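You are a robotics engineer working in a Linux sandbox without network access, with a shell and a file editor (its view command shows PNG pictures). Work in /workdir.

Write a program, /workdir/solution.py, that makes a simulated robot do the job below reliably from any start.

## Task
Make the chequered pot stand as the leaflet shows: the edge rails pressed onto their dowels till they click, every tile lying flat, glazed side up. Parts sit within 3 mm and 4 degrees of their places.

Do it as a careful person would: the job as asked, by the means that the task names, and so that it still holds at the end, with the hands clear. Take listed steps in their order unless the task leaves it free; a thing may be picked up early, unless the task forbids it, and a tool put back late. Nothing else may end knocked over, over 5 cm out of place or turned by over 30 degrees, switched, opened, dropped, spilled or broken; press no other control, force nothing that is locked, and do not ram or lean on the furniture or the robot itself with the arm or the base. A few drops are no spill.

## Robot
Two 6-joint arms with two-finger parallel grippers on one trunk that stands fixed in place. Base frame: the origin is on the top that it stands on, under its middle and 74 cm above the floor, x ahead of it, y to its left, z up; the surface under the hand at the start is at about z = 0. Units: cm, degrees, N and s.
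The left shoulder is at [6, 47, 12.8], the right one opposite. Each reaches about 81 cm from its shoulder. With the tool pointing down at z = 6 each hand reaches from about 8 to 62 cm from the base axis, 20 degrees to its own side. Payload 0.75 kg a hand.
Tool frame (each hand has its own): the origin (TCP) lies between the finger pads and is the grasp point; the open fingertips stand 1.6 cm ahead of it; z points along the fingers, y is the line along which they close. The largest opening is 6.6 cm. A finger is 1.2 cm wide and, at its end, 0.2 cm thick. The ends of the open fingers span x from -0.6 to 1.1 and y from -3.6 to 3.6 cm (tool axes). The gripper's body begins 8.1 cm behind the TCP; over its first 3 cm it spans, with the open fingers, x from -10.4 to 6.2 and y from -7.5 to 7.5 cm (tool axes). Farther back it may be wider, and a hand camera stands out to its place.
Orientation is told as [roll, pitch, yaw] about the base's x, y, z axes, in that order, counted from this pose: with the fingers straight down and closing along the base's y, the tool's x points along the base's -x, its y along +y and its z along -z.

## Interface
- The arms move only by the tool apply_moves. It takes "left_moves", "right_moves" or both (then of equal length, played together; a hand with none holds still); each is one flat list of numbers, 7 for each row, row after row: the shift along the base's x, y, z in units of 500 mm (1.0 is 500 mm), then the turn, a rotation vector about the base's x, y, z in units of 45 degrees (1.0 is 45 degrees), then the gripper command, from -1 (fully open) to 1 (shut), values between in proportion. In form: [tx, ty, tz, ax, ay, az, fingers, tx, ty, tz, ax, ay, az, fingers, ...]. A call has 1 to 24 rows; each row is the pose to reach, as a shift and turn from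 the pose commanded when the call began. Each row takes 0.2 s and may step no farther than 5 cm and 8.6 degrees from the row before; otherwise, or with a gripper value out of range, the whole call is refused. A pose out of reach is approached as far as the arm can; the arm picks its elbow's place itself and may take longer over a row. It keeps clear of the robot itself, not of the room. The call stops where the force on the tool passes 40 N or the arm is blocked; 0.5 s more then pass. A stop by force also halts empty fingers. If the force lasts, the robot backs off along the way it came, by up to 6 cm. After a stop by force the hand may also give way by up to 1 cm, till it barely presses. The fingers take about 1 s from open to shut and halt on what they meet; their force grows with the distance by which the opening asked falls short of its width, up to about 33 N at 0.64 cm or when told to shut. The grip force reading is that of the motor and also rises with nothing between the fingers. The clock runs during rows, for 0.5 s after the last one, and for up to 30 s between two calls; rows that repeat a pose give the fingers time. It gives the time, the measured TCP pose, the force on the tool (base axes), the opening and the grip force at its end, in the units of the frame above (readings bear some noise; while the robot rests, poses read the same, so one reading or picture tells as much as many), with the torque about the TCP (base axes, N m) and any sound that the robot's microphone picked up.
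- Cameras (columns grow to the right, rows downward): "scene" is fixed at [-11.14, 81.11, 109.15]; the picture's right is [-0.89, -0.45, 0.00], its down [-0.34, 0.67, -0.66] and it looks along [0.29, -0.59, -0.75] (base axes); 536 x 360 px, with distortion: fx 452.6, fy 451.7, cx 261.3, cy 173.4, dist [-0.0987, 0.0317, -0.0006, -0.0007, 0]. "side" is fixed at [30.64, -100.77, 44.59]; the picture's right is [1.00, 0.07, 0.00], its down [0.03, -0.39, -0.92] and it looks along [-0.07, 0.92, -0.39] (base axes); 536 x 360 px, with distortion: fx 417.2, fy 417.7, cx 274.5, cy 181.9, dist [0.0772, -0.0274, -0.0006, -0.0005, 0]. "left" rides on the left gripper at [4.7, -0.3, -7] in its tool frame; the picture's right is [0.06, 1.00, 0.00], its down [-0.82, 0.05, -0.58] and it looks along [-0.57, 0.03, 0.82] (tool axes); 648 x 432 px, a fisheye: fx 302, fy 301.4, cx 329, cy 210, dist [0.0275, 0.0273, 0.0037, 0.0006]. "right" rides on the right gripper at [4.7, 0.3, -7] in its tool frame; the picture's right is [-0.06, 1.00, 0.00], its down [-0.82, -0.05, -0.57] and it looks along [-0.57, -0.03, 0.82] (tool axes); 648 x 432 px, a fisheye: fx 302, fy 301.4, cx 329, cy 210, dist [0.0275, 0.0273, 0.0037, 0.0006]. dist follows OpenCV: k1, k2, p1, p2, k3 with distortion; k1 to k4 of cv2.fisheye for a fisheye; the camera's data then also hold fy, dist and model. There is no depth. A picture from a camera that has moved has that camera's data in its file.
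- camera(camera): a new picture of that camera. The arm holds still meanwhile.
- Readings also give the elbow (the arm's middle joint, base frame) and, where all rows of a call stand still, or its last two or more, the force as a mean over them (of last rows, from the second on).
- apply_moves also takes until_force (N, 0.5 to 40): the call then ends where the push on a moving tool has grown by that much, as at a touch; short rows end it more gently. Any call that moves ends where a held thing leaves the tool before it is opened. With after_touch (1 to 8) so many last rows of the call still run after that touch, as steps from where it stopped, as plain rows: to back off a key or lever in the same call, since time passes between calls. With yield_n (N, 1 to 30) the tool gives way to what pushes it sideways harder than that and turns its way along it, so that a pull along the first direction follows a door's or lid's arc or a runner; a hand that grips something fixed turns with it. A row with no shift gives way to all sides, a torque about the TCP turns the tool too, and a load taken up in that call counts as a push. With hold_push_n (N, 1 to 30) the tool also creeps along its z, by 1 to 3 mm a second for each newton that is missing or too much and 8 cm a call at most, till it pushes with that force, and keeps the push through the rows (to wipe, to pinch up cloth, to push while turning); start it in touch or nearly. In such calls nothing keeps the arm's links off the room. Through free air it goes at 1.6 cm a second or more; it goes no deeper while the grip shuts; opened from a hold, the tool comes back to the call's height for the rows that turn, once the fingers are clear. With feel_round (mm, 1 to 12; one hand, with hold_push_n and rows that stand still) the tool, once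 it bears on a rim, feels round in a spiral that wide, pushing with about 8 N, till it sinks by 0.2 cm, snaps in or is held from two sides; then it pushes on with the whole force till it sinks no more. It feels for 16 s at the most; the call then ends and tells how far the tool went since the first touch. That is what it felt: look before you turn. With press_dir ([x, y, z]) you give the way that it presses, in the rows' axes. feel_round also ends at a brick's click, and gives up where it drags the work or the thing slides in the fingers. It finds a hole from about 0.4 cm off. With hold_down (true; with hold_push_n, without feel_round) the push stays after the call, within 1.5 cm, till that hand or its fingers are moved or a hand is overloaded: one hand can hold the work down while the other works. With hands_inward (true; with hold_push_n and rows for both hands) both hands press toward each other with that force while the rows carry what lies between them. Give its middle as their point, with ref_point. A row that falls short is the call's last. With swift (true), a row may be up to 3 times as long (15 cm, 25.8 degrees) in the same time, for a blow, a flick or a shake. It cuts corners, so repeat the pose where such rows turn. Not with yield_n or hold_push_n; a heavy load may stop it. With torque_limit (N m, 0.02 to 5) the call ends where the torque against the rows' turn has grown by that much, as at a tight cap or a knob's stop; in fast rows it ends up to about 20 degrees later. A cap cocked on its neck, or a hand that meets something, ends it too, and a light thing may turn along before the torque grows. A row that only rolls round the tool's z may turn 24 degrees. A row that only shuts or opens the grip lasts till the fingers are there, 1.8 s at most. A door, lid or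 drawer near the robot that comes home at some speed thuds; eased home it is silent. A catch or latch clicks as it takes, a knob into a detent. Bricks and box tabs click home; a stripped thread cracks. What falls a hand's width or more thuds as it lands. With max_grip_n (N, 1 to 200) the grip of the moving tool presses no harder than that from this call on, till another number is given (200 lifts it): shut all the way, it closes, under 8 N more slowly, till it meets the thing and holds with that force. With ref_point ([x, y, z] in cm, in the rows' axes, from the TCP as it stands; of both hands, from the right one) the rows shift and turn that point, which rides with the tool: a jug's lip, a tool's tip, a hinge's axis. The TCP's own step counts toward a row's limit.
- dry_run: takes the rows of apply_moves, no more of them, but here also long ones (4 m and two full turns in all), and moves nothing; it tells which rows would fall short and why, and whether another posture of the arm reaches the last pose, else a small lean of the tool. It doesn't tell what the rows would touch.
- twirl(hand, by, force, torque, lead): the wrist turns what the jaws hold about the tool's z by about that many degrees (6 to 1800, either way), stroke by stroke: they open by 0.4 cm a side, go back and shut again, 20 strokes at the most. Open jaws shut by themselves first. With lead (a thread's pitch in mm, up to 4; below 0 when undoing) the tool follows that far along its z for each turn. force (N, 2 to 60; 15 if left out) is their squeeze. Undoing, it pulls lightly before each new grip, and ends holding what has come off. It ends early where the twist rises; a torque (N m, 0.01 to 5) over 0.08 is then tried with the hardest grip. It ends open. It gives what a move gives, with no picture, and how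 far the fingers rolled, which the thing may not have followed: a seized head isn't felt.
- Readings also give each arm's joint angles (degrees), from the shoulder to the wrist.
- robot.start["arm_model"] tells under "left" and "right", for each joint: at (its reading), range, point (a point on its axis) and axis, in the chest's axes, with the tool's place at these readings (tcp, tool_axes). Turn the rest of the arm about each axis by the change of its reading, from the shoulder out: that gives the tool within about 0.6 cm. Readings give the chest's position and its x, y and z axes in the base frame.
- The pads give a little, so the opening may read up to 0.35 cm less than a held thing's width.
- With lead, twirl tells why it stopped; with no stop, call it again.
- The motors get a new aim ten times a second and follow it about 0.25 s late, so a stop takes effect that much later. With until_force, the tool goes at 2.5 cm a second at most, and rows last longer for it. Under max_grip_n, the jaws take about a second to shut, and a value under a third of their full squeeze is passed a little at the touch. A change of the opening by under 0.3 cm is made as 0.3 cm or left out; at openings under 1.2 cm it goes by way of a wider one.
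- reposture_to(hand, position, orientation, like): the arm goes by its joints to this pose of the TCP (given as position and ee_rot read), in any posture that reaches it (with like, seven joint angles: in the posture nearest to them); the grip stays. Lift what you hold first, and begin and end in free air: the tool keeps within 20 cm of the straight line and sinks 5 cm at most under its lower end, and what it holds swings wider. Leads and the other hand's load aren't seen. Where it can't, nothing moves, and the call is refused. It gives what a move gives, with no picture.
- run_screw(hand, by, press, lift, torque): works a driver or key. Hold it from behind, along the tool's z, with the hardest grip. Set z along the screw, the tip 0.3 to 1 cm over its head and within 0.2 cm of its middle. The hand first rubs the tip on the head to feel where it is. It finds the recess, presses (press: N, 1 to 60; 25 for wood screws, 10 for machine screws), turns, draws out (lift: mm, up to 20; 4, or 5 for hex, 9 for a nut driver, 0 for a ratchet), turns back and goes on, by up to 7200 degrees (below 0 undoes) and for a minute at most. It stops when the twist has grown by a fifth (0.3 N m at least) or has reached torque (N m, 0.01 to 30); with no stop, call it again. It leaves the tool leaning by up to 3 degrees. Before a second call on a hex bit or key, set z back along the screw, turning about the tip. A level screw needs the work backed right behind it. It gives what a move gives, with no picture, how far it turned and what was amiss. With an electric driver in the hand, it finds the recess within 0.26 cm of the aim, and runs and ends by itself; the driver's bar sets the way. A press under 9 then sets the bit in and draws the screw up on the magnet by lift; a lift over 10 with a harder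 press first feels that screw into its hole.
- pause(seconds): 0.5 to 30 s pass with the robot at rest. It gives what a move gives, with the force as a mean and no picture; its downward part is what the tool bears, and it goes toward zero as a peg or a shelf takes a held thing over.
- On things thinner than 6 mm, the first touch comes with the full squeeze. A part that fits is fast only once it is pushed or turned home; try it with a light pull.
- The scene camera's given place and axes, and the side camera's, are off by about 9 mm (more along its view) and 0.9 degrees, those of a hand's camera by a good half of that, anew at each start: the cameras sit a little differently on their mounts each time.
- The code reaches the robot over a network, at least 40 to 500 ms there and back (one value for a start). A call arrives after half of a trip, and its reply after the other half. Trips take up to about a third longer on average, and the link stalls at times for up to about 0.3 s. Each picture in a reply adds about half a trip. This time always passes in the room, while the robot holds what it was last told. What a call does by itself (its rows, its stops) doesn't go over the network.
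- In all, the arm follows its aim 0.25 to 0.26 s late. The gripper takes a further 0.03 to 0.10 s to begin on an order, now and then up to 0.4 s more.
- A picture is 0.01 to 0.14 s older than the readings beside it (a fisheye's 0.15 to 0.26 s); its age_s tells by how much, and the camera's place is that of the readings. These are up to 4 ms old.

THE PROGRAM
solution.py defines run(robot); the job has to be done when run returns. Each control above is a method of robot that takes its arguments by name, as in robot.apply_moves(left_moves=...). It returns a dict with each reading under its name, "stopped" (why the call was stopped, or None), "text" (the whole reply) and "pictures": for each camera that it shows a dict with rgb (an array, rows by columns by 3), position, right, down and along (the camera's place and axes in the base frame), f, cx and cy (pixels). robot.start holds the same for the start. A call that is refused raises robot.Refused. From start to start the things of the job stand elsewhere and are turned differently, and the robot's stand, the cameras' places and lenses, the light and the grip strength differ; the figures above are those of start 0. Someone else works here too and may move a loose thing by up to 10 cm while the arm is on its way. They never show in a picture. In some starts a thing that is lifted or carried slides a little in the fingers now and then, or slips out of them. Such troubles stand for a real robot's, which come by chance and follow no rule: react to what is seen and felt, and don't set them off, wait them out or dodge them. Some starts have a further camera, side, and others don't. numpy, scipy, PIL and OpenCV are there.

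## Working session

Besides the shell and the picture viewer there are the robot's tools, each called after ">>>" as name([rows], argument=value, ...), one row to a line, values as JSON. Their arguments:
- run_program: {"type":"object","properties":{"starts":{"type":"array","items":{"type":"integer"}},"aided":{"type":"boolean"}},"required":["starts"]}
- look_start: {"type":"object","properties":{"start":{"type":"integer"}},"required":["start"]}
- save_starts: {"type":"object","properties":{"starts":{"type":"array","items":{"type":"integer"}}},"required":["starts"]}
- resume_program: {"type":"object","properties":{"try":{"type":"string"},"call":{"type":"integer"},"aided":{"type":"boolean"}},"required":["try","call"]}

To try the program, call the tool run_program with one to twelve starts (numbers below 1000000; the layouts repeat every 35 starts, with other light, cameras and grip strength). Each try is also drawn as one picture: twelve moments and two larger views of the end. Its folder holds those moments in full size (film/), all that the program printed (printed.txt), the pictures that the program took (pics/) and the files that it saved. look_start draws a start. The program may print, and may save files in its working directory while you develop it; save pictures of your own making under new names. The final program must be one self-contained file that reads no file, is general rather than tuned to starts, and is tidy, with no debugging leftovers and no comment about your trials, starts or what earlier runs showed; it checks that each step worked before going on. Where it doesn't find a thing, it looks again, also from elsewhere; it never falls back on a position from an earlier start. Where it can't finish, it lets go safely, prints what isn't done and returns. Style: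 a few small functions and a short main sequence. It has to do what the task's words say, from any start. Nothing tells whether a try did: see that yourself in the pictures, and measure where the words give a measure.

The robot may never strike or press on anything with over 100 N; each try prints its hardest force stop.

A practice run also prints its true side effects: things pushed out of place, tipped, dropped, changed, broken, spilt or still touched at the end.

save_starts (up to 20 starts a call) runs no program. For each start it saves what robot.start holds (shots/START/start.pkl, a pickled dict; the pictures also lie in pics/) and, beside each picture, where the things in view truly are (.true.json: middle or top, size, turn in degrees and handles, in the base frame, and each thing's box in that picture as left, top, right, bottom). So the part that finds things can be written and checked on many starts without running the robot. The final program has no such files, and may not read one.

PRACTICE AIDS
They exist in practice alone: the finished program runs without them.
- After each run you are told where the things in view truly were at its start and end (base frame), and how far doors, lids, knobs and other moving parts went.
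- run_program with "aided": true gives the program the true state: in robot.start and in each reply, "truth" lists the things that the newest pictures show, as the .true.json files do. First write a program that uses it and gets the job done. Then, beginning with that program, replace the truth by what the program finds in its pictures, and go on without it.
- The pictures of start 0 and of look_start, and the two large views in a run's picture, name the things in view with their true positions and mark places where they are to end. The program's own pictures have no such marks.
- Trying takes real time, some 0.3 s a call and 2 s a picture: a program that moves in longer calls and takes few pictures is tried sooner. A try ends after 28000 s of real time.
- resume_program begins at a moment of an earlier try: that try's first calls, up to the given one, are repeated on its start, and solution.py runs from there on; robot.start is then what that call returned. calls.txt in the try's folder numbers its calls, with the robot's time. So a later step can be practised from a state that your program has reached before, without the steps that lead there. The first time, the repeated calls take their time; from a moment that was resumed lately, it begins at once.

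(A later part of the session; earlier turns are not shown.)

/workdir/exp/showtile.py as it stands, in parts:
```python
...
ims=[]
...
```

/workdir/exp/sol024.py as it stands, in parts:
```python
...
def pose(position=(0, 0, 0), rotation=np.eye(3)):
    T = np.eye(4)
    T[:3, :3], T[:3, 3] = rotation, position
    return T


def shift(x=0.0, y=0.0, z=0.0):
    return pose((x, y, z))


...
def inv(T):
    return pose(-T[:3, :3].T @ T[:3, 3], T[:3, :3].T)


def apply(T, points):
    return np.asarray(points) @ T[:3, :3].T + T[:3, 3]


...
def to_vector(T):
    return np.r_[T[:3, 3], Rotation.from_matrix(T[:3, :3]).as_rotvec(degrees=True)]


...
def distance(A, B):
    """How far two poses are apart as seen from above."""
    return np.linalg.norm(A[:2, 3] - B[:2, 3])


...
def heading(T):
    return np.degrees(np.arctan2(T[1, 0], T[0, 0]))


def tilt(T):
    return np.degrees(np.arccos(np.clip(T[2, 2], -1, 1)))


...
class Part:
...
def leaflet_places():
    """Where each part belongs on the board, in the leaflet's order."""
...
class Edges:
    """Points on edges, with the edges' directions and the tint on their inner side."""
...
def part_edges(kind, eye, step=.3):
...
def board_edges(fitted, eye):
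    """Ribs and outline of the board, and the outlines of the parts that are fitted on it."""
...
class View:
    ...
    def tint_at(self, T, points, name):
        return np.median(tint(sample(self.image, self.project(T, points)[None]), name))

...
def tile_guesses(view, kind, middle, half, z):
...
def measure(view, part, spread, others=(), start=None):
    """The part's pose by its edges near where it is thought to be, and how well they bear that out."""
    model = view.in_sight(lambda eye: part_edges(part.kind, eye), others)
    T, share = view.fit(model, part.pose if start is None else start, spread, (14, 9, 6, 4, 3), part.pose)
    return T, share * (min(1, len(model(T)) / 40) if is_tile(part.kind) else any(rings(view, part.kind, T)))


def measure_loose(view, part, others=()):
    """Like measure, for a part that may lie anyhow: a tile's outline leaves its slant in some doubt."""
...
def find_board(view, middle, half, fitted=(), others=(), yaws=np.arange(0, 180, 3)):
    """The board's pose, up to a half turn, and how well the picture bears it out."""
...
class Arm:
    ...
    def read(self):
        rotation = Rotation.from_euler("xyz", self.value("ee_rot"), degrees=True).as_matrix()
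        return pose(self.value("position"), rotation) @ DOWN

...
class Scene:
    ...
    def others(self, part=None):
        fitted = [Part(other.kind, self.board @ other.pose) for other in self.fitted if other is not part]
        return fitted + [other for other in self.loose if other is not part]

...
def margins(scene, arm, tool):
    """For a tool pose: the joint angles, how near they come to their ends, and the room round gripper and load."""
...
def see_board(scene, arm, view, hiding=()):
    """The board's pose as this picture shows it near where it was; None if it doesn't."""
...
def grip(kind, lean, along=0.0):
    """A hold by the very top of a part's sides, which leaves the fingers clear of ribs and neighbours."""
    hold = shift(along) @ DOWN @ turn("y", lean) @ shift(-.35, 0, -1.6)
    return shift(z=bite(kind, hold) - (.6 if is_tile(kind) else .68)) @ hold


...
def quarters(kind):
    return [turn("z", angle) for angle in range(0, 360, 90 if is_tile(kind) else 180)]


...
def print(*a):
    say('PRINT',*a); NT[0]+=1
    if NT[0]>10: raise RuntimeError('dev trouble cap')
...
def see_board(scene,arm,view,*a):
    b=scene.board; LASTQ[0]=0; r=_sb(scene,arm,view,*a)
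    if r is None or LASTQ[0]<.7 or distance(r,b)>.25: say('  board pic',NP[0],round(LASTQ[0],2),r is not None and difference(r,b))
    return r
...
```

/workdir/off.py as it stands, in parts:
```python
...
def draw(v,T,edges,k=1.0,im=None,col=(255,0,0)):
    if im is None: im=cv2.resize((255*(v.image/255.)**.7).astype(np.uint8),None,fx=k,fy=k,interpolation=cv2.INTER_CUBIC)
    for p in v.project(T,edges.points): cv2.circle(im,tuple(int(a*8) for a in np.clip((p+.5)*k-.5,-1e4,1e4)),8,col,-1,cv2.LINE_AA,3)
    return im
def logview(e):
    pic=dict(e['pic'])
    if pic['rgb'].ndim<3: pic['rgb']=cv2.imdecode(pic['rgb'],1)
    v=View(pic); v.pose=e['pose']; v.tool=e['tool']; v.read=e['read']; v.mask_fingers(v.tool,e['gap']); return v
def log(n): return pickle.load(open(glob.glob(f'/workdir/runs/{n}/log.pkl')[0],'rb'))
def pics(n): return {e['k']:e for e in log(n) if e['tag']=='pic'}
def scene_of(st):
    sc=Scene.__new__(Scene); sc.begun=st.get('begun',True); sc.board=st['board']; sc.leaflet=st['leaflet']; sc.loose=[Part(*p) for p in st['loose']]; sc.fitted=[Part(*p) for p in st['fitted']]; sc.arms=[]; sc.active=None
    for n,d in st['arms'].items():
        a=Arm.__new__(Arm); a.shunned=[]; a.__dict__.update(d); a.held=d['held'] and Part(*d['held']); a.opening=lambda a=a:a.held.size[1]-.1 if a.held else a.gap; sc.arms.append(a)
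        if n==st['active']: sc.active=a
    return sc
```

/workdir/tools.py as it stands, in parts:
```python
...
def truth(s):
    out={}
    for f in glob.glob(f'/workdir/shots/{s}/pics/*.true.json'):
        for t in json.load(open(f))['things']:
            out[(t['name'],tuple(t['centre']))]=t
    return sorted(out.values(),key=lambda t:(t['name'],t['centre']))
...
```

```bash
cd /workdir; grep '^\[' runs/024_start7/out.txt | awk '{split($1,a,"["); if (a[2]>=285 && a[2]<=420) print}' | cut -c1-190; echo; grep inspect runs/024_start7/out.txt | tail -13 | cut -c1-170
```

```text
[285 525.7]   lined [-0.   -0.04 -0.06  0.26 -0.11 -0.04]
[286 526.7]   sink True steps 1 depth 0.21 [-0.13 -0.19 -0.32] [-3.3 -8.9  2. ]
[291 531.5]   inspect pic 72 [ 0.05 -0.01 -0.    0.2   0.01  0.07] truth blue  [31.6, 2.6, 3.4] yaw 0.0 tilt 0
[291 531.5] JOB right blue [ 34.99 -26.45   1.52] tilt 3 -> [ 0.  -7.8] lean 20 x 0.9
[300 554.2]    !! None stopped in row 5 (right hand): the held thing left the tool; the commanded pose is now the measured one
[300 554.2] PRINT Setback: stopped in row 5 (right hand): the held thing left the tool; the commanded pose is now the measured one.
[301 554.7]    !! None stopped in row 1 (right hand): the held thing left the tool; the commanded pose is now the measured one
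[301 554.7] PRINT Setback: stopped in row 1 (right hand): the held thing left the tool; the commanded pose is now the measured one.
[305 564.9]  look_round right [ 34. -27.  45.] {'blue': 2, 'green': 6, 'long': 0, 'short': 0}
[305 564.9] JOB right blue [ 34.44 -26.74   1.6 ] tilt 1 -> [ 0.  -7.8] lean 20 x 0.9
[315 585.2]   held pic 78 tilt was 1 [ 0.07 -0.01 -0.02 -0.19  0.1  -0.19] bite 0.58 4.69
[323 603.6]   lined [-0.02 -0.04  0.03  0.23 -0.07 -0.28]
[324 604.6]   sink True steps 1 depth 0.33 [-0.08 -0.04 -0.31] [ 0.3 -1.2  3.4]
[329 609.1]   inspect pic 81 [ 0.03  0.05 -0.    0.02 -0.01 -0.05] truth blue  [36.7, -2.8, 3.4] yaw 89.0 tilt 0
[329 609.1] PRINT Setback: no arm can bring a blue tile to its place.
[335 624.7]  look_round right [36. -2. 45.] {'blue': 1, 'green': 6, 'long': 0, 'short': 0}
[335 624.7] PRINT Setback: no arm can bring a blue tile to its place.
[342 635.6]  look_round right [36. -2. 45.] {'blue': 1, 'green': 6, 'long': 0, 'short': 0}
[342 635.6] PRINT Setback: no arm can bring a blue tile to its place.
[349 646.6]  look_round right [36. -2. 45.] {'blue': 2, 'green': 6, 'long': 0, 'short': 0}
[349 646.6] JOB left blue [31.76  2.48  4.34] tilt 4 -> [ 5.2 -2.6] lean 20 x 0.9
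[360 671.1]   held pic 90 tilt was 3 [ 0.25  0.03 -0.18  0.64  2.71  0.32] bite 0.4 4.69
[371 697.5]   lined [-0.1   0.02 -0.22 -0.03  0.26 -0.11]
[372 698.5]   sink True steps 1 depth 0.33 [-0.15  0.08 -0.21] [-4.   6.3  0.2]
[377 703.0]   inspect pic 93 [ 0.02  0.06  0.01  0.01  0.17 -0.14] truth blue  [41.8, 2.4, 3.4] yaw -1.0 tilt 0
[377 703.0] JOB left green [20.99 15.95  1.68] tilt 2 -> [-5.2  2.6] lean 20 x 0.9
[386 717.6]   held pic 96 tilt was 0 [ 0.15  0.01  0.05  0.47 -0.5  -0.04] bite 0.65 4.69
[393 732.6]   lined [ 0.04  0.02 -0.02 -0.11  0.02  0.26]
[395 734.6]   sink True steps 2 depth 0.27 [-0.11 -0.01 -0.3 ] [-6.2 11.2  1.9]
[400 739.3]   inspect pic 99 [ 0.02  0.02  0.   -0.14 -0.03  0.08] truth green [31.5, 7.8, 3.4] yaw -91.0 tilt 0
[400 739.3] JOB left green [34.9  42.67  1.59] tilt 2 -> [0.  7.8] lean 20 x 0.9
[409 754.7]   held pic 102 tilt was 0 [ 0.1   0.01 -0.06 -0.08 -0.74 -0.06] bite 0.55 4.69
[419 780.1]   lined [ 0.05 -0.04 -0.07  0.08  0.04  0.15]
[420 781.1]   sink True steps 1 depth 0.33 [-0.09  0.03 -0.35] [-2.8  3.4  2.8]

[531 965.9]   inspect pic 135 [-0.04  0.08  0.   -0.01 -0.02  0.03] truth green [31.3, -2.7, 3.4] yaw -91.0 tilt 0
[533 968.2]   inspect pic 136 None truth long  [27.7, 5.1, 3.4] yaw -91.0 tilt 0
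[536 979.1]   inspect pic 137 None truth long  [27.7, 5.1, 3.4] yaw -91.0 tilt 0
[539 990.3]   inspect pic 138 None truth long  [27.7, 5.1, 3.4] yaw -91.0 tilt 0
[542 1001.3]   inspect pic 139 [-0.05  0.18  0.   -0.02 -0.   -0.01] truth long  [27.7, 5.1, 3.4] yaw -91.0 tilt 0
[544 1003.6]   inspect pic 140 [-0.09 -0.03  0.01 -0.15  0.    0.32] truth green [36.5, 2.4, 3.4] yaw -1.0 tilt 0
[546 1005.8]   inspect pic 141 [-0.05  0.06 -0.   -0.08 -0.06 -0.08] truth blue  [41.7, 2.4, 3.4] yaw -1.0 tilt 0
[548 1008.1]   inspect pic 142 [-0.13  0.05  0.01 -0.01  0.06  0.15] truth green [41.8, 7.6, 3.4] yaw 89.0 tilt 0
[550 1010.4]   inspect pic 143 [ 0.06  0.09 -0.01  0.16 -0.04 -0.41] truth blue  [36.6, 7.7, 3.4] yaw -91.0 tilt 0
[552 1012.6]   inspect pic 144 [ 0.01  0.03 -0.01  0.23  0.01 -0.09] truth green [31.4, 7.7, 3.4] yaw -91.0 tilt 0
[554 1014.9]   inspect pic 145 [-0.02 -0.01  0.01  0.03  0.07  0.15] truth blue  [31.4, 12.9, 3.4] yaw 179.0 tilt 0
[556 1017.2]   inspect pic 146 [-0.01  0.08  0.    0.02  0.06 -0.35] truth green [36.6, 12.9, 3.4] yaw -91.0 tilt 0
[559 1027.6]   inspect pic 147 [ 0.06 -0.01 -0.    0.03 -0.06  0.27] truth blue  [41.9, 12.8, 3.4] yaw -91.0 tilt 0
```

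View /workdir/runs/024_start7/film.png

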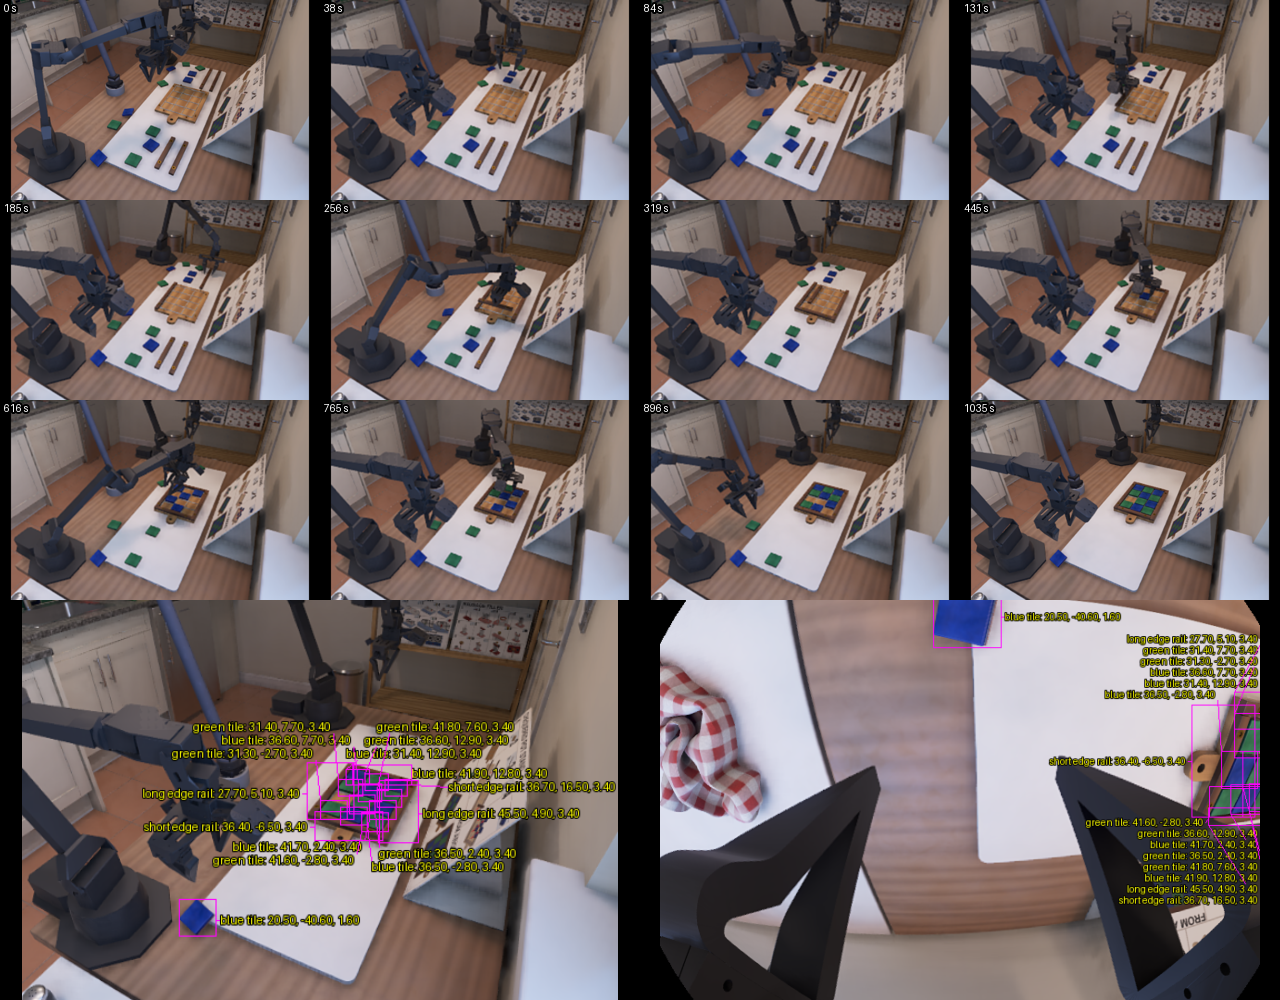

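```bash
cd /workdir && cat exp/showtile.py; cat > /tmp/a.py <<'E'
exec(open('/workdir/off.py').read())
P=pics('024_start7'); ims=[]
for k in (136,137,138,139):
    e=P[k]; v=logview(e); sc=scene_of(e['scene'])
    pl=[p for p in leaflet_places() if p.kind=='blue' and abs(p.pose[0,3]+5.2)<.1 and abs(p.pose[1,3]+2.6)<.1][0]
    sc.fitted=[p for p in sc.fitted if distance(p.pose,pl.pose)>1]
    b=see_board(sc,sc.active,v,[Part('blue',sc.board@pl.pose)])
    part=Part('blue',b@pl.pose); T,sh=measure(v,part,(.5,.5,.3,5,5,5),sc.others(pl))
    print(k,sh,to_vector(inv(part.pose)@T),v.tint_at(T,np.array([(x,y,.6) for x in(-1.5,0,1.5) for y in (-1.5,0,1.5)]),'blue'))
    ims.append(draw(v,T,part_edges('blue',apply(inv(T),v.pose[:3,3]))))
cv2.imwrite('v/a.png',np.vstack([np.hstack(ims[:2]),np.hstack(ims[2:])])[...,::-1])
# the far tile
st=[e for e in log('024_start7') if e['tag']=='step'][12]['scene']; sc=scene_of(st)
for p in sc.loose: print(p.kind,p.pose[:3,3],round(tilt(p.pose)),round(heading(p.pose)))
p=[p for p in sc.loose if p.kind=='blue' and p.pose[1,3]<-38][0]; arm=sc.arms[0]; arm.held=None
for lean in (-20,-10,0,10,20,28):
    for Q in quarters('blue'):
        q,m,r=margins(sc,arm,p.pose@Q@grip('blue',lean)); q2,m2,r2=margins(sc,arm,shift(z=7)@p.pose@Q@grip('blue',lean)); print(lean,round(heading(p.pose@Q)),q.round(),round(m,1),round(r,1),round(m2,1),round(r2,1))
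E
python3 /tmp/a.py
```

```text
exec(open('/workdir/off.py').read())
ims=[]
for a in sys.argv[1:]:
    run,k=a.split(':'); e=pics(run)[int(k)]
    sc=scene_of(e['scene']); v=logview(e); arm=sc.active
    place=min([p for p in sc.open_places() if is_tile(p.kind)],key=lambda p:distance(sc.board@p.pose,v.tool))
    board=see_board(sc,arm,v,[Part(place.kind,sc.board@place.pose)])
    part=Part(place.kind,board@place.pose)
    T,s=measure(v,part,(.5,.5,.3,5,5,5),sc.others(place)); print(a,round(s,2),to_vector(inv(part.pose)@T))
    m=v.in_sight(lambda eye:part_edges(part.kind,eye),sc.others(place))
    K=3; im=draw(v,T,m(T),K); im=draw(v,part.pose,m(part.pose),K,im,(255,255,0))
    c=(v.project(T,np.zeros(3))*K).astype(int); im=cv2.copyMakeBorder(im,300,300,300,300,0)
    ims.append(im[c[1]+300-230:c[1]+300+230,c[0]+300-240:c[0]+300+240])
while len(ims)%3: ims.append(ims[0]*0)
cv2.imwrite('v/a.png',np.vstack([np.hstack(ims[i:i+3]) for i in range(0,len(ims),3)])[...,::-1])
136 0.43620872497558594 [ 0.    0.06  0.    0.1   0.09 -0.1 ] -0.10815111
137 0.4625629484653473 [-0.05  0.19  0.02 -0.61 -0.04  0.01] -0.10557145
138 0.43784961104393005 [ 0.04  0.06 -0.   -0.    0.02 -0.17] -0.11031353
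139 0.5603901147842407 [-0.    0.16  0.21 -1.34  0.05  0.07] -0.10527836
green [20.99 15.95  1.68] 2 -35
green [34.9  42.67  1.59] 2 -34
green [25.14 43.69  1.56] 3 25
green [ 15.02 -22.     0.77] 2 6
green [ 32.23 -19.32   1.75] 5 -2
green [ 32.18 -35.23   1.98] 2 1
blue [ 20.16 -40.53   1.36] 22 -15
-20 -15 [ -2. -46. 170.  28.  38.  -1.] 8.4 -2.0 19.8 -2.0
-20 73 [ -34.  -13.  161.   46.   60. -140.] 17.1 -1.5 23.9 0.0
-20 165 [-11.  -6. 147.  27.  65. 164.] 10.6 0.3 3.2 1.5
-20 -107 [ 14. -22. 153.   8.  52. 114.] 24.8 -1.3 33.6 0.7
-10 -15 [ -8. -34. 164.  32.  45. -11.] 14.0 -0.9 24.1 0.1
-10 73 [ -22.  -20.  160.   40.   55. -123.] 17.8 -1.5 25.9 0.1
-10 165 [-11. -15. 153.  29.  58. 165.] 10.2 -0.8 1.5 -0.8
-10 -107 [  2. -24. 156.  19.  50.  96.] 21.6 -1.5 30.6 0.9
0 -15 [-10. -23. 158.  31.  51. -15.] 19.8 -0.3 28.4 1.7
0 73 [  -8.  -24.  159.   31.   51. -103.] 19.4 -1.5 28.3 0.4
0 165 [-10. -25. 159.  31.  51. 166.] 8.9 -2.9 -1.3 -2.9
0 -107 [-11. -24. 159.  31.  51.  75.] 19.0 -1.5 27.8 1.2
10 -15 [-11. -13. 152.  29.  58. -16.] 25.8 0.3 33.1 1.7
10 73 [  5. -24. 156.  19.  50. -82.] 22.1 -1.3 31.2 0.9
10 165 [ -7. -36. 165.  31.  45. 170.] 4.8 -4.7 -3.7 -4.7
10 -107 [-24. -19. 160.  40.  55.  55.] 17.5 -1.5 25.5 1.4
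20 -15 [-11.  -4. 146.  27.  64. -16.] 31.7 -0.5 37.6 1.8
20 73 [ 16. -21. 153.   8.  52. -64.] 25.4 -0.8 34.2 1.8
20 165 [   0.  -48.  171.   27.   39. -178.] -3.1 -3.6 6.9 -3.6
20 -107 [-36. -12. 161.  46.  59.  38.] 17.0 -1.9 23.6 1.4
28 -15 [-10.   3. 142.  26.  70. -16.] 36.2 -2.2 40.2 1.9
28 73 [ 24. -17. 150.   2.  55. -52.] 28.3 -0.4 36.6 2.4
28 165 [  15.  -58.  175.   11.   33. -151.] 3.3 -2.6 15.7 -2.6
28 -107 [-44.  -4. 161.  48.  63.  27.] 17.4 -3.8 22.3 -0.2
```

View /workdir/v/a.png

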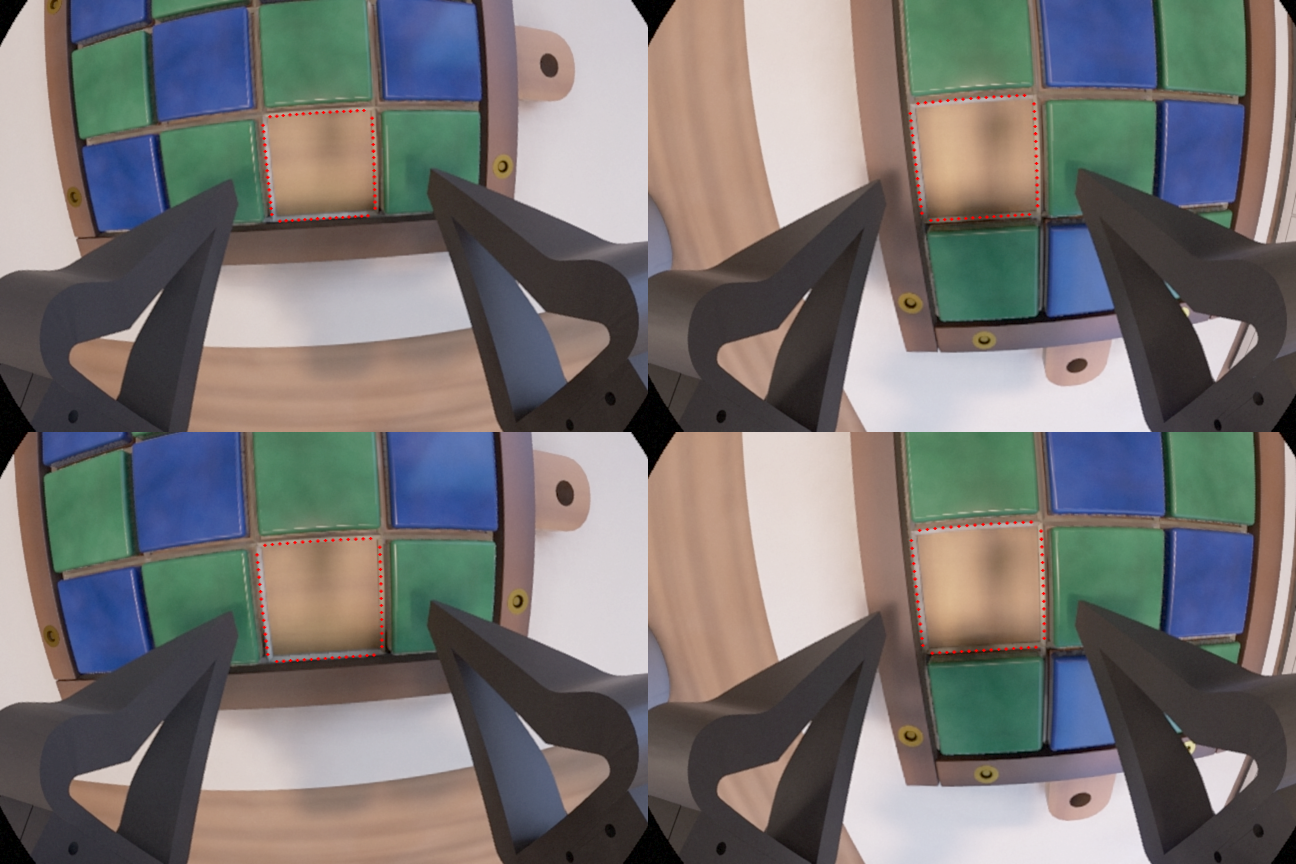

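```bash
cd /workdir && cat > /tmp/a.py <<'E'
exec(open('/workdir/off.py').read())
for s in range(35):
    for t in truth(s):
        if 'tile' in t['name']:
            c=t['centre']; d=np.hypot(c[0]-6,abs(c[1])-47)
            if d<19.5 or (np.hypot(c[0],c[1])<15): print(s,t['name'][:5],c,'d',round(d,1),'yaw',t['yaw'],'tilt',t.get('tilt'))
E
python3 /tmp/a.py; grep '^\[' runs/024_start16/out.txt | tail -32 | cut -c1-150;  grep '^\[' runs/024_start33/out.txt | head -8 | cut -c1-250
```

```text
0 blue  [15.3, -32.8, 0.6] d 17.0 yaw -100.0 tilt 0
0 blue  [18.1, 33.3, 1.5] d 18.3 yaw 0.0 tilt 23
1 green [16.8, -34.6, 1.3] d 16.4 yaw -108.0 tilt 14
1 green [22.1, 45.1, 1.8] d 16.2 yaw 88.0 tilt 0
2 blue  [12.0, -34.0, 0.6] d 14.3 yaw -3.0 tilt 0
3 blue  [11.7, 1.0, 0.6] d 46.4 yaw 115.0 tilt 0
3 blue  [23.7, -46.8, 1.8] d 17.7 yaw -31.0 tilt 0
3 green [19.9, 34.4, 1.8] d 18.8 yaw -89.0 tilt 0
4 blue  [21.1, -40.5, 1.6] d 16.4 yaw -63.0 tilt 20
4 green [11.1, 30.4, 0.6] d 17.4 yaw -3.0 tilt 0
5 green [22.2, -42.3, 1.8] d 16.9 yaw 35.0 tilt 0
6 green [12.9, -31.7, 0.6] d 16.8 yaw -13.0 tilt 0
7 blue  [18.5, 33.7, 1.7] d 18.3 yaw 137.0 tilt 19
7 blue  [20.6, -40.5, 1.7] d 16.0 yaw -108.0 tilt 23
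7 green [25.0, 43.5, 1.8] d 19.3 yaw -155.0 tilt 0
8 blue  [16.9, 33.6, 1.3] d 17.3 yaw 66.0 tilt 14
8 green [23.4, -49.4, 1.8] d 17.6 yaw 83.0 tilt 0
9 green [17.3, 32.3, 1.3] d 18.5 yaw 177.0 tilt 17
12 green [22.4, 45.2, 1.8] d 16.5 yaw -46.0 tilt 0
13 green [21.7, 43.2, 1.8] d 16.2 yaw 101.0 tilt 0
14 green [20.1, 41.2, 1.8] d 15.2 yaw 168.0 tilt 0
15 blue  [9.0, -29.0, 0.6] d 18.2 yaw -29.0 tilt 0
15 blue  [18.5, 35.2, 1.7] d 17.2 yaw -47.0 tilt 20
16 blue  [17.4, -32.3, 1.4] d 18.6 yaw 75.0 tilt 16
17 blue  [6.1, -29.4, 0.6] d 17.6 yaw -122.0 tilt 0
17 green [17.2, 34.0, 1.4] d 17.2 yaw 123.0 tilt 14
18 green [22.9, 46.5, 1.6] d 16.9 yaw -110.0 tilt 21
19 blue  [12.0, 32.7, 0.6] d 15.5 yaw -148.0 tilt 0
19 green [20.5, -36.1, 1.8] d 18.1 yaw -146.0 tilt 0
20 blue  [7.1, -31.8, 0.6] d 15.2 yaw 169.0 tilt 0
20 green [23.1, 37.9, 1.8] d 19.4 yaw 149.0 tilt 0
21 green [23.4, 44.8, 1.8] d 17.5 yaw -37.0 tilt 0
22 blue  [20.5, 34.5, 1.8] d 19.1 yaw -105.0 tilt 0
23 blue  [8.1, -11.3, 0.6] d 35.8 yaw -42.0 tilt 0
24 blue  [11.1, -33.2, 0.6] d 14.7 yaw -135.0 tilt 0
24 green [7.2, 10.8, 0.6] d 36.2 yaw -122.0 tilt 0
25 blue  [10.2, -5.2, 0.6] d 42.0 yaw 154.0 tilt 0
25 blue  [21.0, 39.9, 1.8] d 16.6 yaw 79.0 tilt 0
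26 green [14.3, 31.9, 0.6] d 17.2 yaw 96.0 tilt 0
27 green [16.8, 36.1, 1.3] d 15.3 yaw -148.0 tilt 13
28 blue  [4.5, 28.4, 0.6] d 18.7 yaw 74.0 tilt 0
28 blue  [20.9, -44.8, 1.8] d 15.1 yaw 68.0 tilt 0
30 green [17.6, 36.5, 1.3] d 15.6 yaw 151.0 tilt 19
31 blue  [20.7, 38.4, 1.8] d 17.0 yaw 151.0 tilt 0
32 blue  [23.5, -38.5, 1.8] d 19.5 yaw -55.0 tilt 0
33 blue  [5.8, -12.7, 0.6] d 34.3 yaw 134.0 tilt 0
33 blue  [14.5, 30.6, 0.6] d 18.5 yaw -122.0 tilt 0
33 green [24.1, 52.5, 1.4] d 18.9 yaw 149.0 tilt 15
34 blue  [11.6, 30.5, 0.6] d 17.4 yaw -75.0 tilt 0
[559 1041.3]  look_round right [ 26 -42   0] {'blue': 0, 'green': 1, 'long': 0, 'short': 0}
[559 1041.3] JOB right green [32.46 -9.77  1.85] tilt 6 -> [-5.2  2.6] lean 10 x 0.6
[561 1045.7] PRINT Setback: the green tile isn't where it was.
[566 1055.7]  look_round right [ 33. -10.  45.] {'blue': 0, 'green': 0, 'long': 0, 'short': 0}
[568 1059.5]  look_round right [38 -2 90] {'blue': 0, 'green': 0, 'long': 0, 'short': 0}
[570 1063.1]  look_round right [ 38 -20  45] {'blue': 0, 'green': 1, 'long': 0, 'short': 0}
[570 1063.1] JOB right green [ 31.85 -12.57   4.2 ] tilt 1 -> [-5.2  2.6] lean 10 x 0.6
[580 1087.7] PRINT Setback: the fingers missed the green tile.
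[586 1098.2]  look_round right [ 33. -13.  45.] {'blue': 0, 'green': 0, 'long': 0, 'short': 0}
[588 1101.7]  look_round right [38 -2 90] {'blue': 0, 'green': 0, 'long': 0, 'short': 0}
[590 1105.6]  look_round right [ 38 -20  45] {'blue': 0, 'green': 0, 'long': 0, 'short': 0}
[592 1109.0]  look_round right [ 42 -36  45] {'blue': 0, 'green': 0, 'long': 0, 'short': 0}
[594 1112.4]  look_round right [ 26 -42   0] {'blue': 0, 'green': 1, 'long': 0, 'short': 0}
[594 1112.4] JOB right green [32.54 -9.71  1.87] tilt 0 -> [-5.2  2.6] lean 10 x 0.6
[596 1117.3] PRINT Setback: the green tile isn't where it was.
[602 1125.5]  look_round right [ 32. -11.  45.] {'blue': 0, 'green': 1, 'long': 0, 'short': 0}
[602 1125.5] JOB right green [ 41.82 -12.15   4.25] tilt 6 -> [-5.2  2.6] lean 0 x 0.3
[612 1146.2] PRINT Setback: the fingers missed the green tile.
[618 1157.3]  look_round right [ 42. -11.  45.] {'blue': 0, 'green': 0, 'long': 0, 'short': 0}
[620 1160.9]  look_round right [38 -2 90] {'blue': 0, 'green': 0, 'long': 0, 'short': 0}
[622 1164.7]  look_round right [ 38 -20  45] {'blue': 0, 'green': 1, 'long': 0, 'short': 0}
[622 1164.7] JOB right green [ 31.95 -12.51   4.21] tilt 1 -> [-5.2  2.6] lean 10 x 0.6
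[632 1186.6] PRINT Setback: the fingers missed the green tile.
[638 1195.0]  look_round right [ 33. -13.  45.] {'blue': 0, 'green': 0, 'long': 0, 'short': 0}
[640 1198.6]  look_round right [38 -2 90] {'blue': 0, 'green': 0, 'long': 0, 'short': 0}
[642 1202.5]  look_round right [ 38 -20  45] {'blue': 0, 'green': 0, 'long': 0, 'short': 0}
[644 1205.9]  look_round right [ 42 -36  45] {'blue': 0, 'green': 0, 'long': 0, 'short': 0}
[646 1209.2]  look_round right [ 26 -42   0] {'blue': 0, 'green': 1, 'long': 0, 'short': 0}
[646 1209.2] JOB right green [32.48 -9.82  1.9 ] tilt 0 -> [-5.2  2.6] lean 10 x 0.6
[648 1214.2] PRINT Setback: the green tile isn't where it was.
[648 1214.2] Traceback (most recent call last):
[648 1214.2] END cpu 38
[61 120.7] PRINT Setback: the hand cameras' views of the board don't agree.
[123 240.6] PRINT Setback: the hand cameras' views of the board don't agree.
[185 360.1] PRINT Setback: the hand cameras' views of the board don't agree.
[247 480.2] PRINT Setback: the hand cameras' views of the board don't agree.
[309 599.9] PRINT Setback: the hand cameras' views of the board don't agree.
[371 719.4] PRINT Setback: the hand cameras' views of the board don't agree.
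[433 839.4] PRINT Setback: the hand cameras' views of the board don't agree.
[495 959.1] PRINT Setback: the hand cameras' views of the board don't agree.
```

```bash
cd /workdir && grep '^\[' runs/024_start16/out.txt | grep -E 'JOB|PRINT|look_round|survey' | sed -n '1,200p' | tail -52 | head -28 | cut -c1-130; cat > /tmp/a.py <<'E'
exec(open('/workdir/off.py').read())
P=pics('024_start33'); ims=[]
for k in range(1,13):
    e=P[k]; v=logview(e); print(k,e['n'],e['where'],e['tool'][:3,3],e['scene']['board'] is not None and to_vector(e['scene']['board']), {n:round(a['mount_share'],2) for n,a in e['scene']['arms'].items()})
    b,sh=find_board(v,(37,10),8); print('   ',round(sh,2),b is not None and to_vector(b))
    ims.append(cv2.resize(draw(v,b,board_edges([],apply(inv(b),v.pose[:3,3]))),None,fx=.6,fy=.6,interpolation=cv2.INTER_AREA))
cv2.imwrite('v/a.png',np.vstack([np.hstack(ims[i:i+3]) for i in (0,3,6,9)])[...,::-1])
E
python3 /tmp/a.py
```

```text
[352 657.7] JOB left blue [34.69 10.29  1.55] tilt 12 -> [0.  2.6] lean 20 x 0.9
[378 703.4] JOB left green [19.47 10.63  1.77] tilt 1 -> [-5.2  2.6] lean 20 x 0.9
[388 720.8] PRINT Setback: stopped in row 10 (left hand): the held thing left the tool; the commanded pose is now the measured one
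[394 736.3]  look_round left [29. -1. 45.] {'blue': 0, 'green': 6, 'long': 0, 'short': 0}
[394 736.3] JOB right green [15.73  1.93  0.74] tilt 2 -> [-5.2 -7.8] lean 20 x 0.9
[416 774.3] JOB right green [ 32.56 -47.06   1.76] tilt 4 -> [ 5.2 -7.8] lean 10 x 0.6
[440 818.0] JOB right green [ 17.21 -13.32   1.51] tilt 17 -> [ 0.  -2.6] lean 10 x 0.6
[477 879.1] JOB right green [ 32.72 -29.46   1.75] tilt 2 -> [5.2 2.6] lean 20 x 0.9
[500 919.8] JOB left green [33.02 35.6   1.59] tilt 1 -> [0.  7.8] lean 20 x 0.9
[526 972.4] JOB right green [18.48  2.2   1.21] tilt 9 -> [-5.2  2.6] lean 0 x 0.3
[530 985.9] PRINT Setback: the green tile isn't where it was.
[536 999.4]  look_round right [18.  3. 45.] {'blue': 0, 'green': 0, 'long': 0, 'short': 0}
[538 1002.7]  look_round right [38 -2 90] {'blue': 0, 'green': 0, 'long': 0, 'short': 0}
[540 1006.2]  look_round right [ 38 -20  45] {'blue': 0, 'green': 0, 'long': 0, 'short': 0}
[542 1009.6]  look_round right [ 42 -36  45] {'blue': 0, 'green': 0, 'long': 0, 'short': 0}
[544 1013.0]  look_round right [ 26 -42   0] {'blue': 0, 'green': 1, 'long': 0, 'short': 0}
[544 1013.0] JOB right green [32.41 -9.94  1.77] tilt 0 -> [-5.2  2.6] lean 10 x 0.6
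[546 1017.1] PRINT Setback: the green tile isn't where it was.
[551 1027.2]  look_round right [ 33. -10.  45.] {'blue': 0, 'green': 0, 'long': 0, 'short': 0}
[553 1030.9]  look_round right [38 -2 90] {'blue': 0, 'green': 0, 'long': 0, 'short': 0}
[555 1034.6]  look_round right [ 38 -20  45] {'blue': 0, 'green': 0, 'long': 0, 'short': 0}
[557 1038.0]  look_round right [ 42 -36  45] {'blue': 0, 'green': 0, 'long': 0, 'short': 0}
[559 1041.3]  look_round right [ 26 -42   0] {'blue': 0, 'green': 1, 'long': 0, 'short': 0}
[559 1041.3] JOB right green [32.46 -9.77  1.85] tilt 6 -> [-5.2  2.6] lean 10 x 0.6
[561 1045.7] PRINT Setback: the green tile isn't where it was.
[566 1055.7]  look_round right [ 33. -10.  45.] {'blue': 0, 'green': 0, 'long': 0, 'short': 0}
[568 1059.5]  look_round right [38 -2 90] {'blue': 0, 'green': 0, 'long': 0, 'short': 0}
[570 1063.1]  look_round right [ 38 -20  45] {'blue': 0, 'green': 1, 'long': 0, 'short': 0}
1 right calibrate>locate_board [35.82 -0.15 19.58] False {'right': 0.95, 'left': 0.9}
    0.98 [37.51  9.29  1.78 -2.56 -2.06  1.56]
2 right calibrate [36.86  2.66 17.19] [37.51  9.29  2.8   0.    0.    1.6 ] {'right': 0.95, 'left': 0.9}
    0.98 [37.49  9.38  1.84 -2.36 -2.46  1.57]
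3 right calibrate [38.38  5.55 10.14] [37.51  9.29  2.8   0.    0.    1.6 ] {'right': 0.95, 'left': 0.9}
    0.0 FalseTraceback (most recent call last):
  File "/tmp/a.py", line 6, in <module>
    ims.append(cv2.resize(draw(v,b,board_edges([],apply(inv(b),v.pose[:3,3]))),None,fx=.6,fy=.6,interpolation=cv2.INTER_AREA))
                                                        ~~~^^^
  File "<string>", line 30, in inv
TypeError: 'NoneType' object is not subscriptable
```

View /workdir/v/a.png

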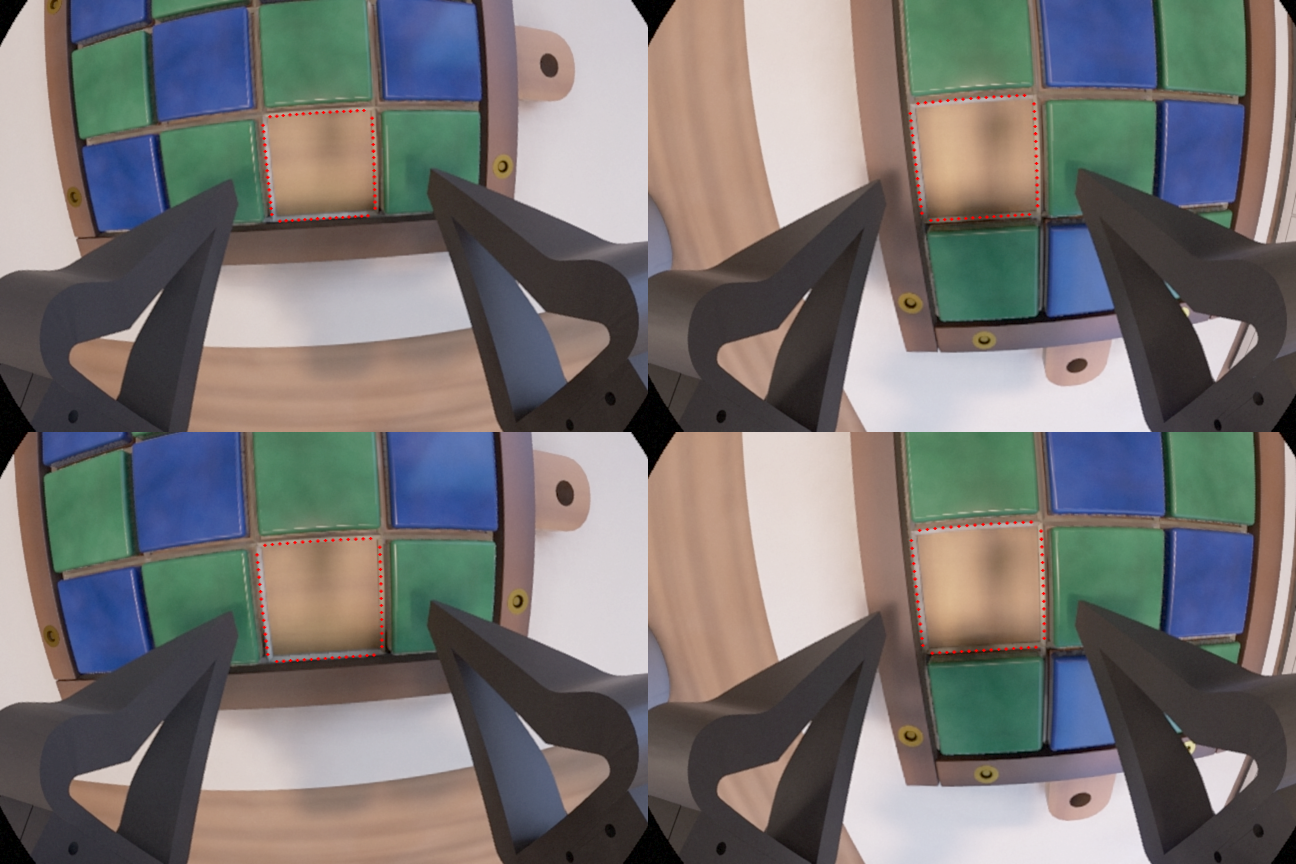

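```bash
cd /workdir && cat > /tmp/a.py <<'E'
exec(open('/workdir/off.py').read())
P=pics('024_start33'); ims=[]
for k in range(1,10):
    e=P[k]; v=logview(e); print(k,e['n'],e['where'],e['tool'][:3,3],end=' ')
    b,sh=find_board(v,(37.5,9.3),5,yaws=1.6+np.arange(-12,13,3)); print('   ',round(sh,2),b is not None and to_vector(b))
    if b is None: b=e['scene']['board']
    ims.append(cv2.resize(draw(v,b,board_edges([],apply(inv(b),v.pose[:3,3]))),None,fx=.66,fy=.66,interpolation=cv2.INTER_AREA))
P=pics('024_start16')
ks=[k for k,e in P.items() if 526<e['call']<=538]
for k in ks[:3]:
    e=P[k]; v=logview(e); print(k,e['call'],e['where'],e['tool'][:3,3],[(t['centre'],t['yaw'],t['tilt']) for t in e['truth'] if 'green' in t['name'] and t['centre'][0]<26])
    for g in tile_guesses(v,'green',v.pose[:2,3],32,1.7):
        T,sh=measure_loose(v,Part('green',g)); print('     ',g[:2,3],round(sh,2),T[:3,3],round(tilt(T)))
    ims.append(cv2.resize(draw(v,np.eye(4),Edges()),None,fx=.66,fy=.66,interpolation=cv2.INTER_AREA))
cv2.imwrite('v/a.png',np.vstack([np.hstack(ims[i:i+3]) for i in (0,3,6,9)])[...,::-1])
E
python3 /tmp/a.py
```

```text
1 right calibrate>locate_board [35.82 -0.15 19.58]     0.97 [37.51  9.29  1.78 -2.56 -2.04  1.56]
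2 right calibrate [36.86  2.66 17.19]     0.98 [37.49  9.38  1.84 -2.36 -2.46  1.57]
3 right calibrate [38.38  5.55 10.14]     0.0 False
4 right calibrate [33.56  1.58  9.65]     0.0 False
5 right calibrate [31.3  -0.91 11.25]     0.97 [37.16  9.87  2.17 -1.42 -2.78  1.91]
6 left calibrate [36.76 14.59 17.55]     0.99 [36.48  8.67  3.69 -3.31  1.51  1.06]
7 left calibrate [38.43 13.08 10.76]     0.85 [36.85  9.19  3.62 -3.3   0.92  1.69]
8 left calibrate [34.22 14.43 11.96]     0.93 [36.7   9.02  3.52 -3.34  0.8   1.56]
9 left calibrate [32.43 15.19 13.39]     0.93 [36.47  8.87  3.41 -3.54  0.9   1.1 ]
133 530 pick_up [18.44  2.75  8.58] [([22.4, 1.1, 1.8], -79.0, 180)]
      [40.15  3.66] 0.97 [38.01  3.1   2.82] 4
134 534 recover>locate_board [36.62 -4.48 17.91] [([22.4, 1.1, 1.8], -79.0, 180)]
      [ 31.16 -13.92] 1.0 [ 31.52 -13.36   2.66] 6
      [ 42.66 -13.67] 0.96 [ 42.47 -12.66   3.07] 5
      [36.91 -7.92] 0.98 [37.02 -7.68  2.84] 3
      [42.41 -2.17] 0.97 [42.21 -2.06  3.25] 5
      [36.66  3.33] 0.93 [36.75  3.2   2.96] 0
135 536 recover [18.54  2.63 19.28] [([22.4, 1.1, 1.8], -79.0, 180)]
      [38.93 -8.64] 1.0 [38.47 -8.47  1.83] 6
      [ 33.43 -14.39] 0.96 [ 32.24 -13.18   2.85] 2
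      [ 44.68 -14.14] 0.98 [ 43.79 -13.49   2.22] 3
      [44.18 -3.39] 1.0 [44.   -2.78  1.78] 1
```

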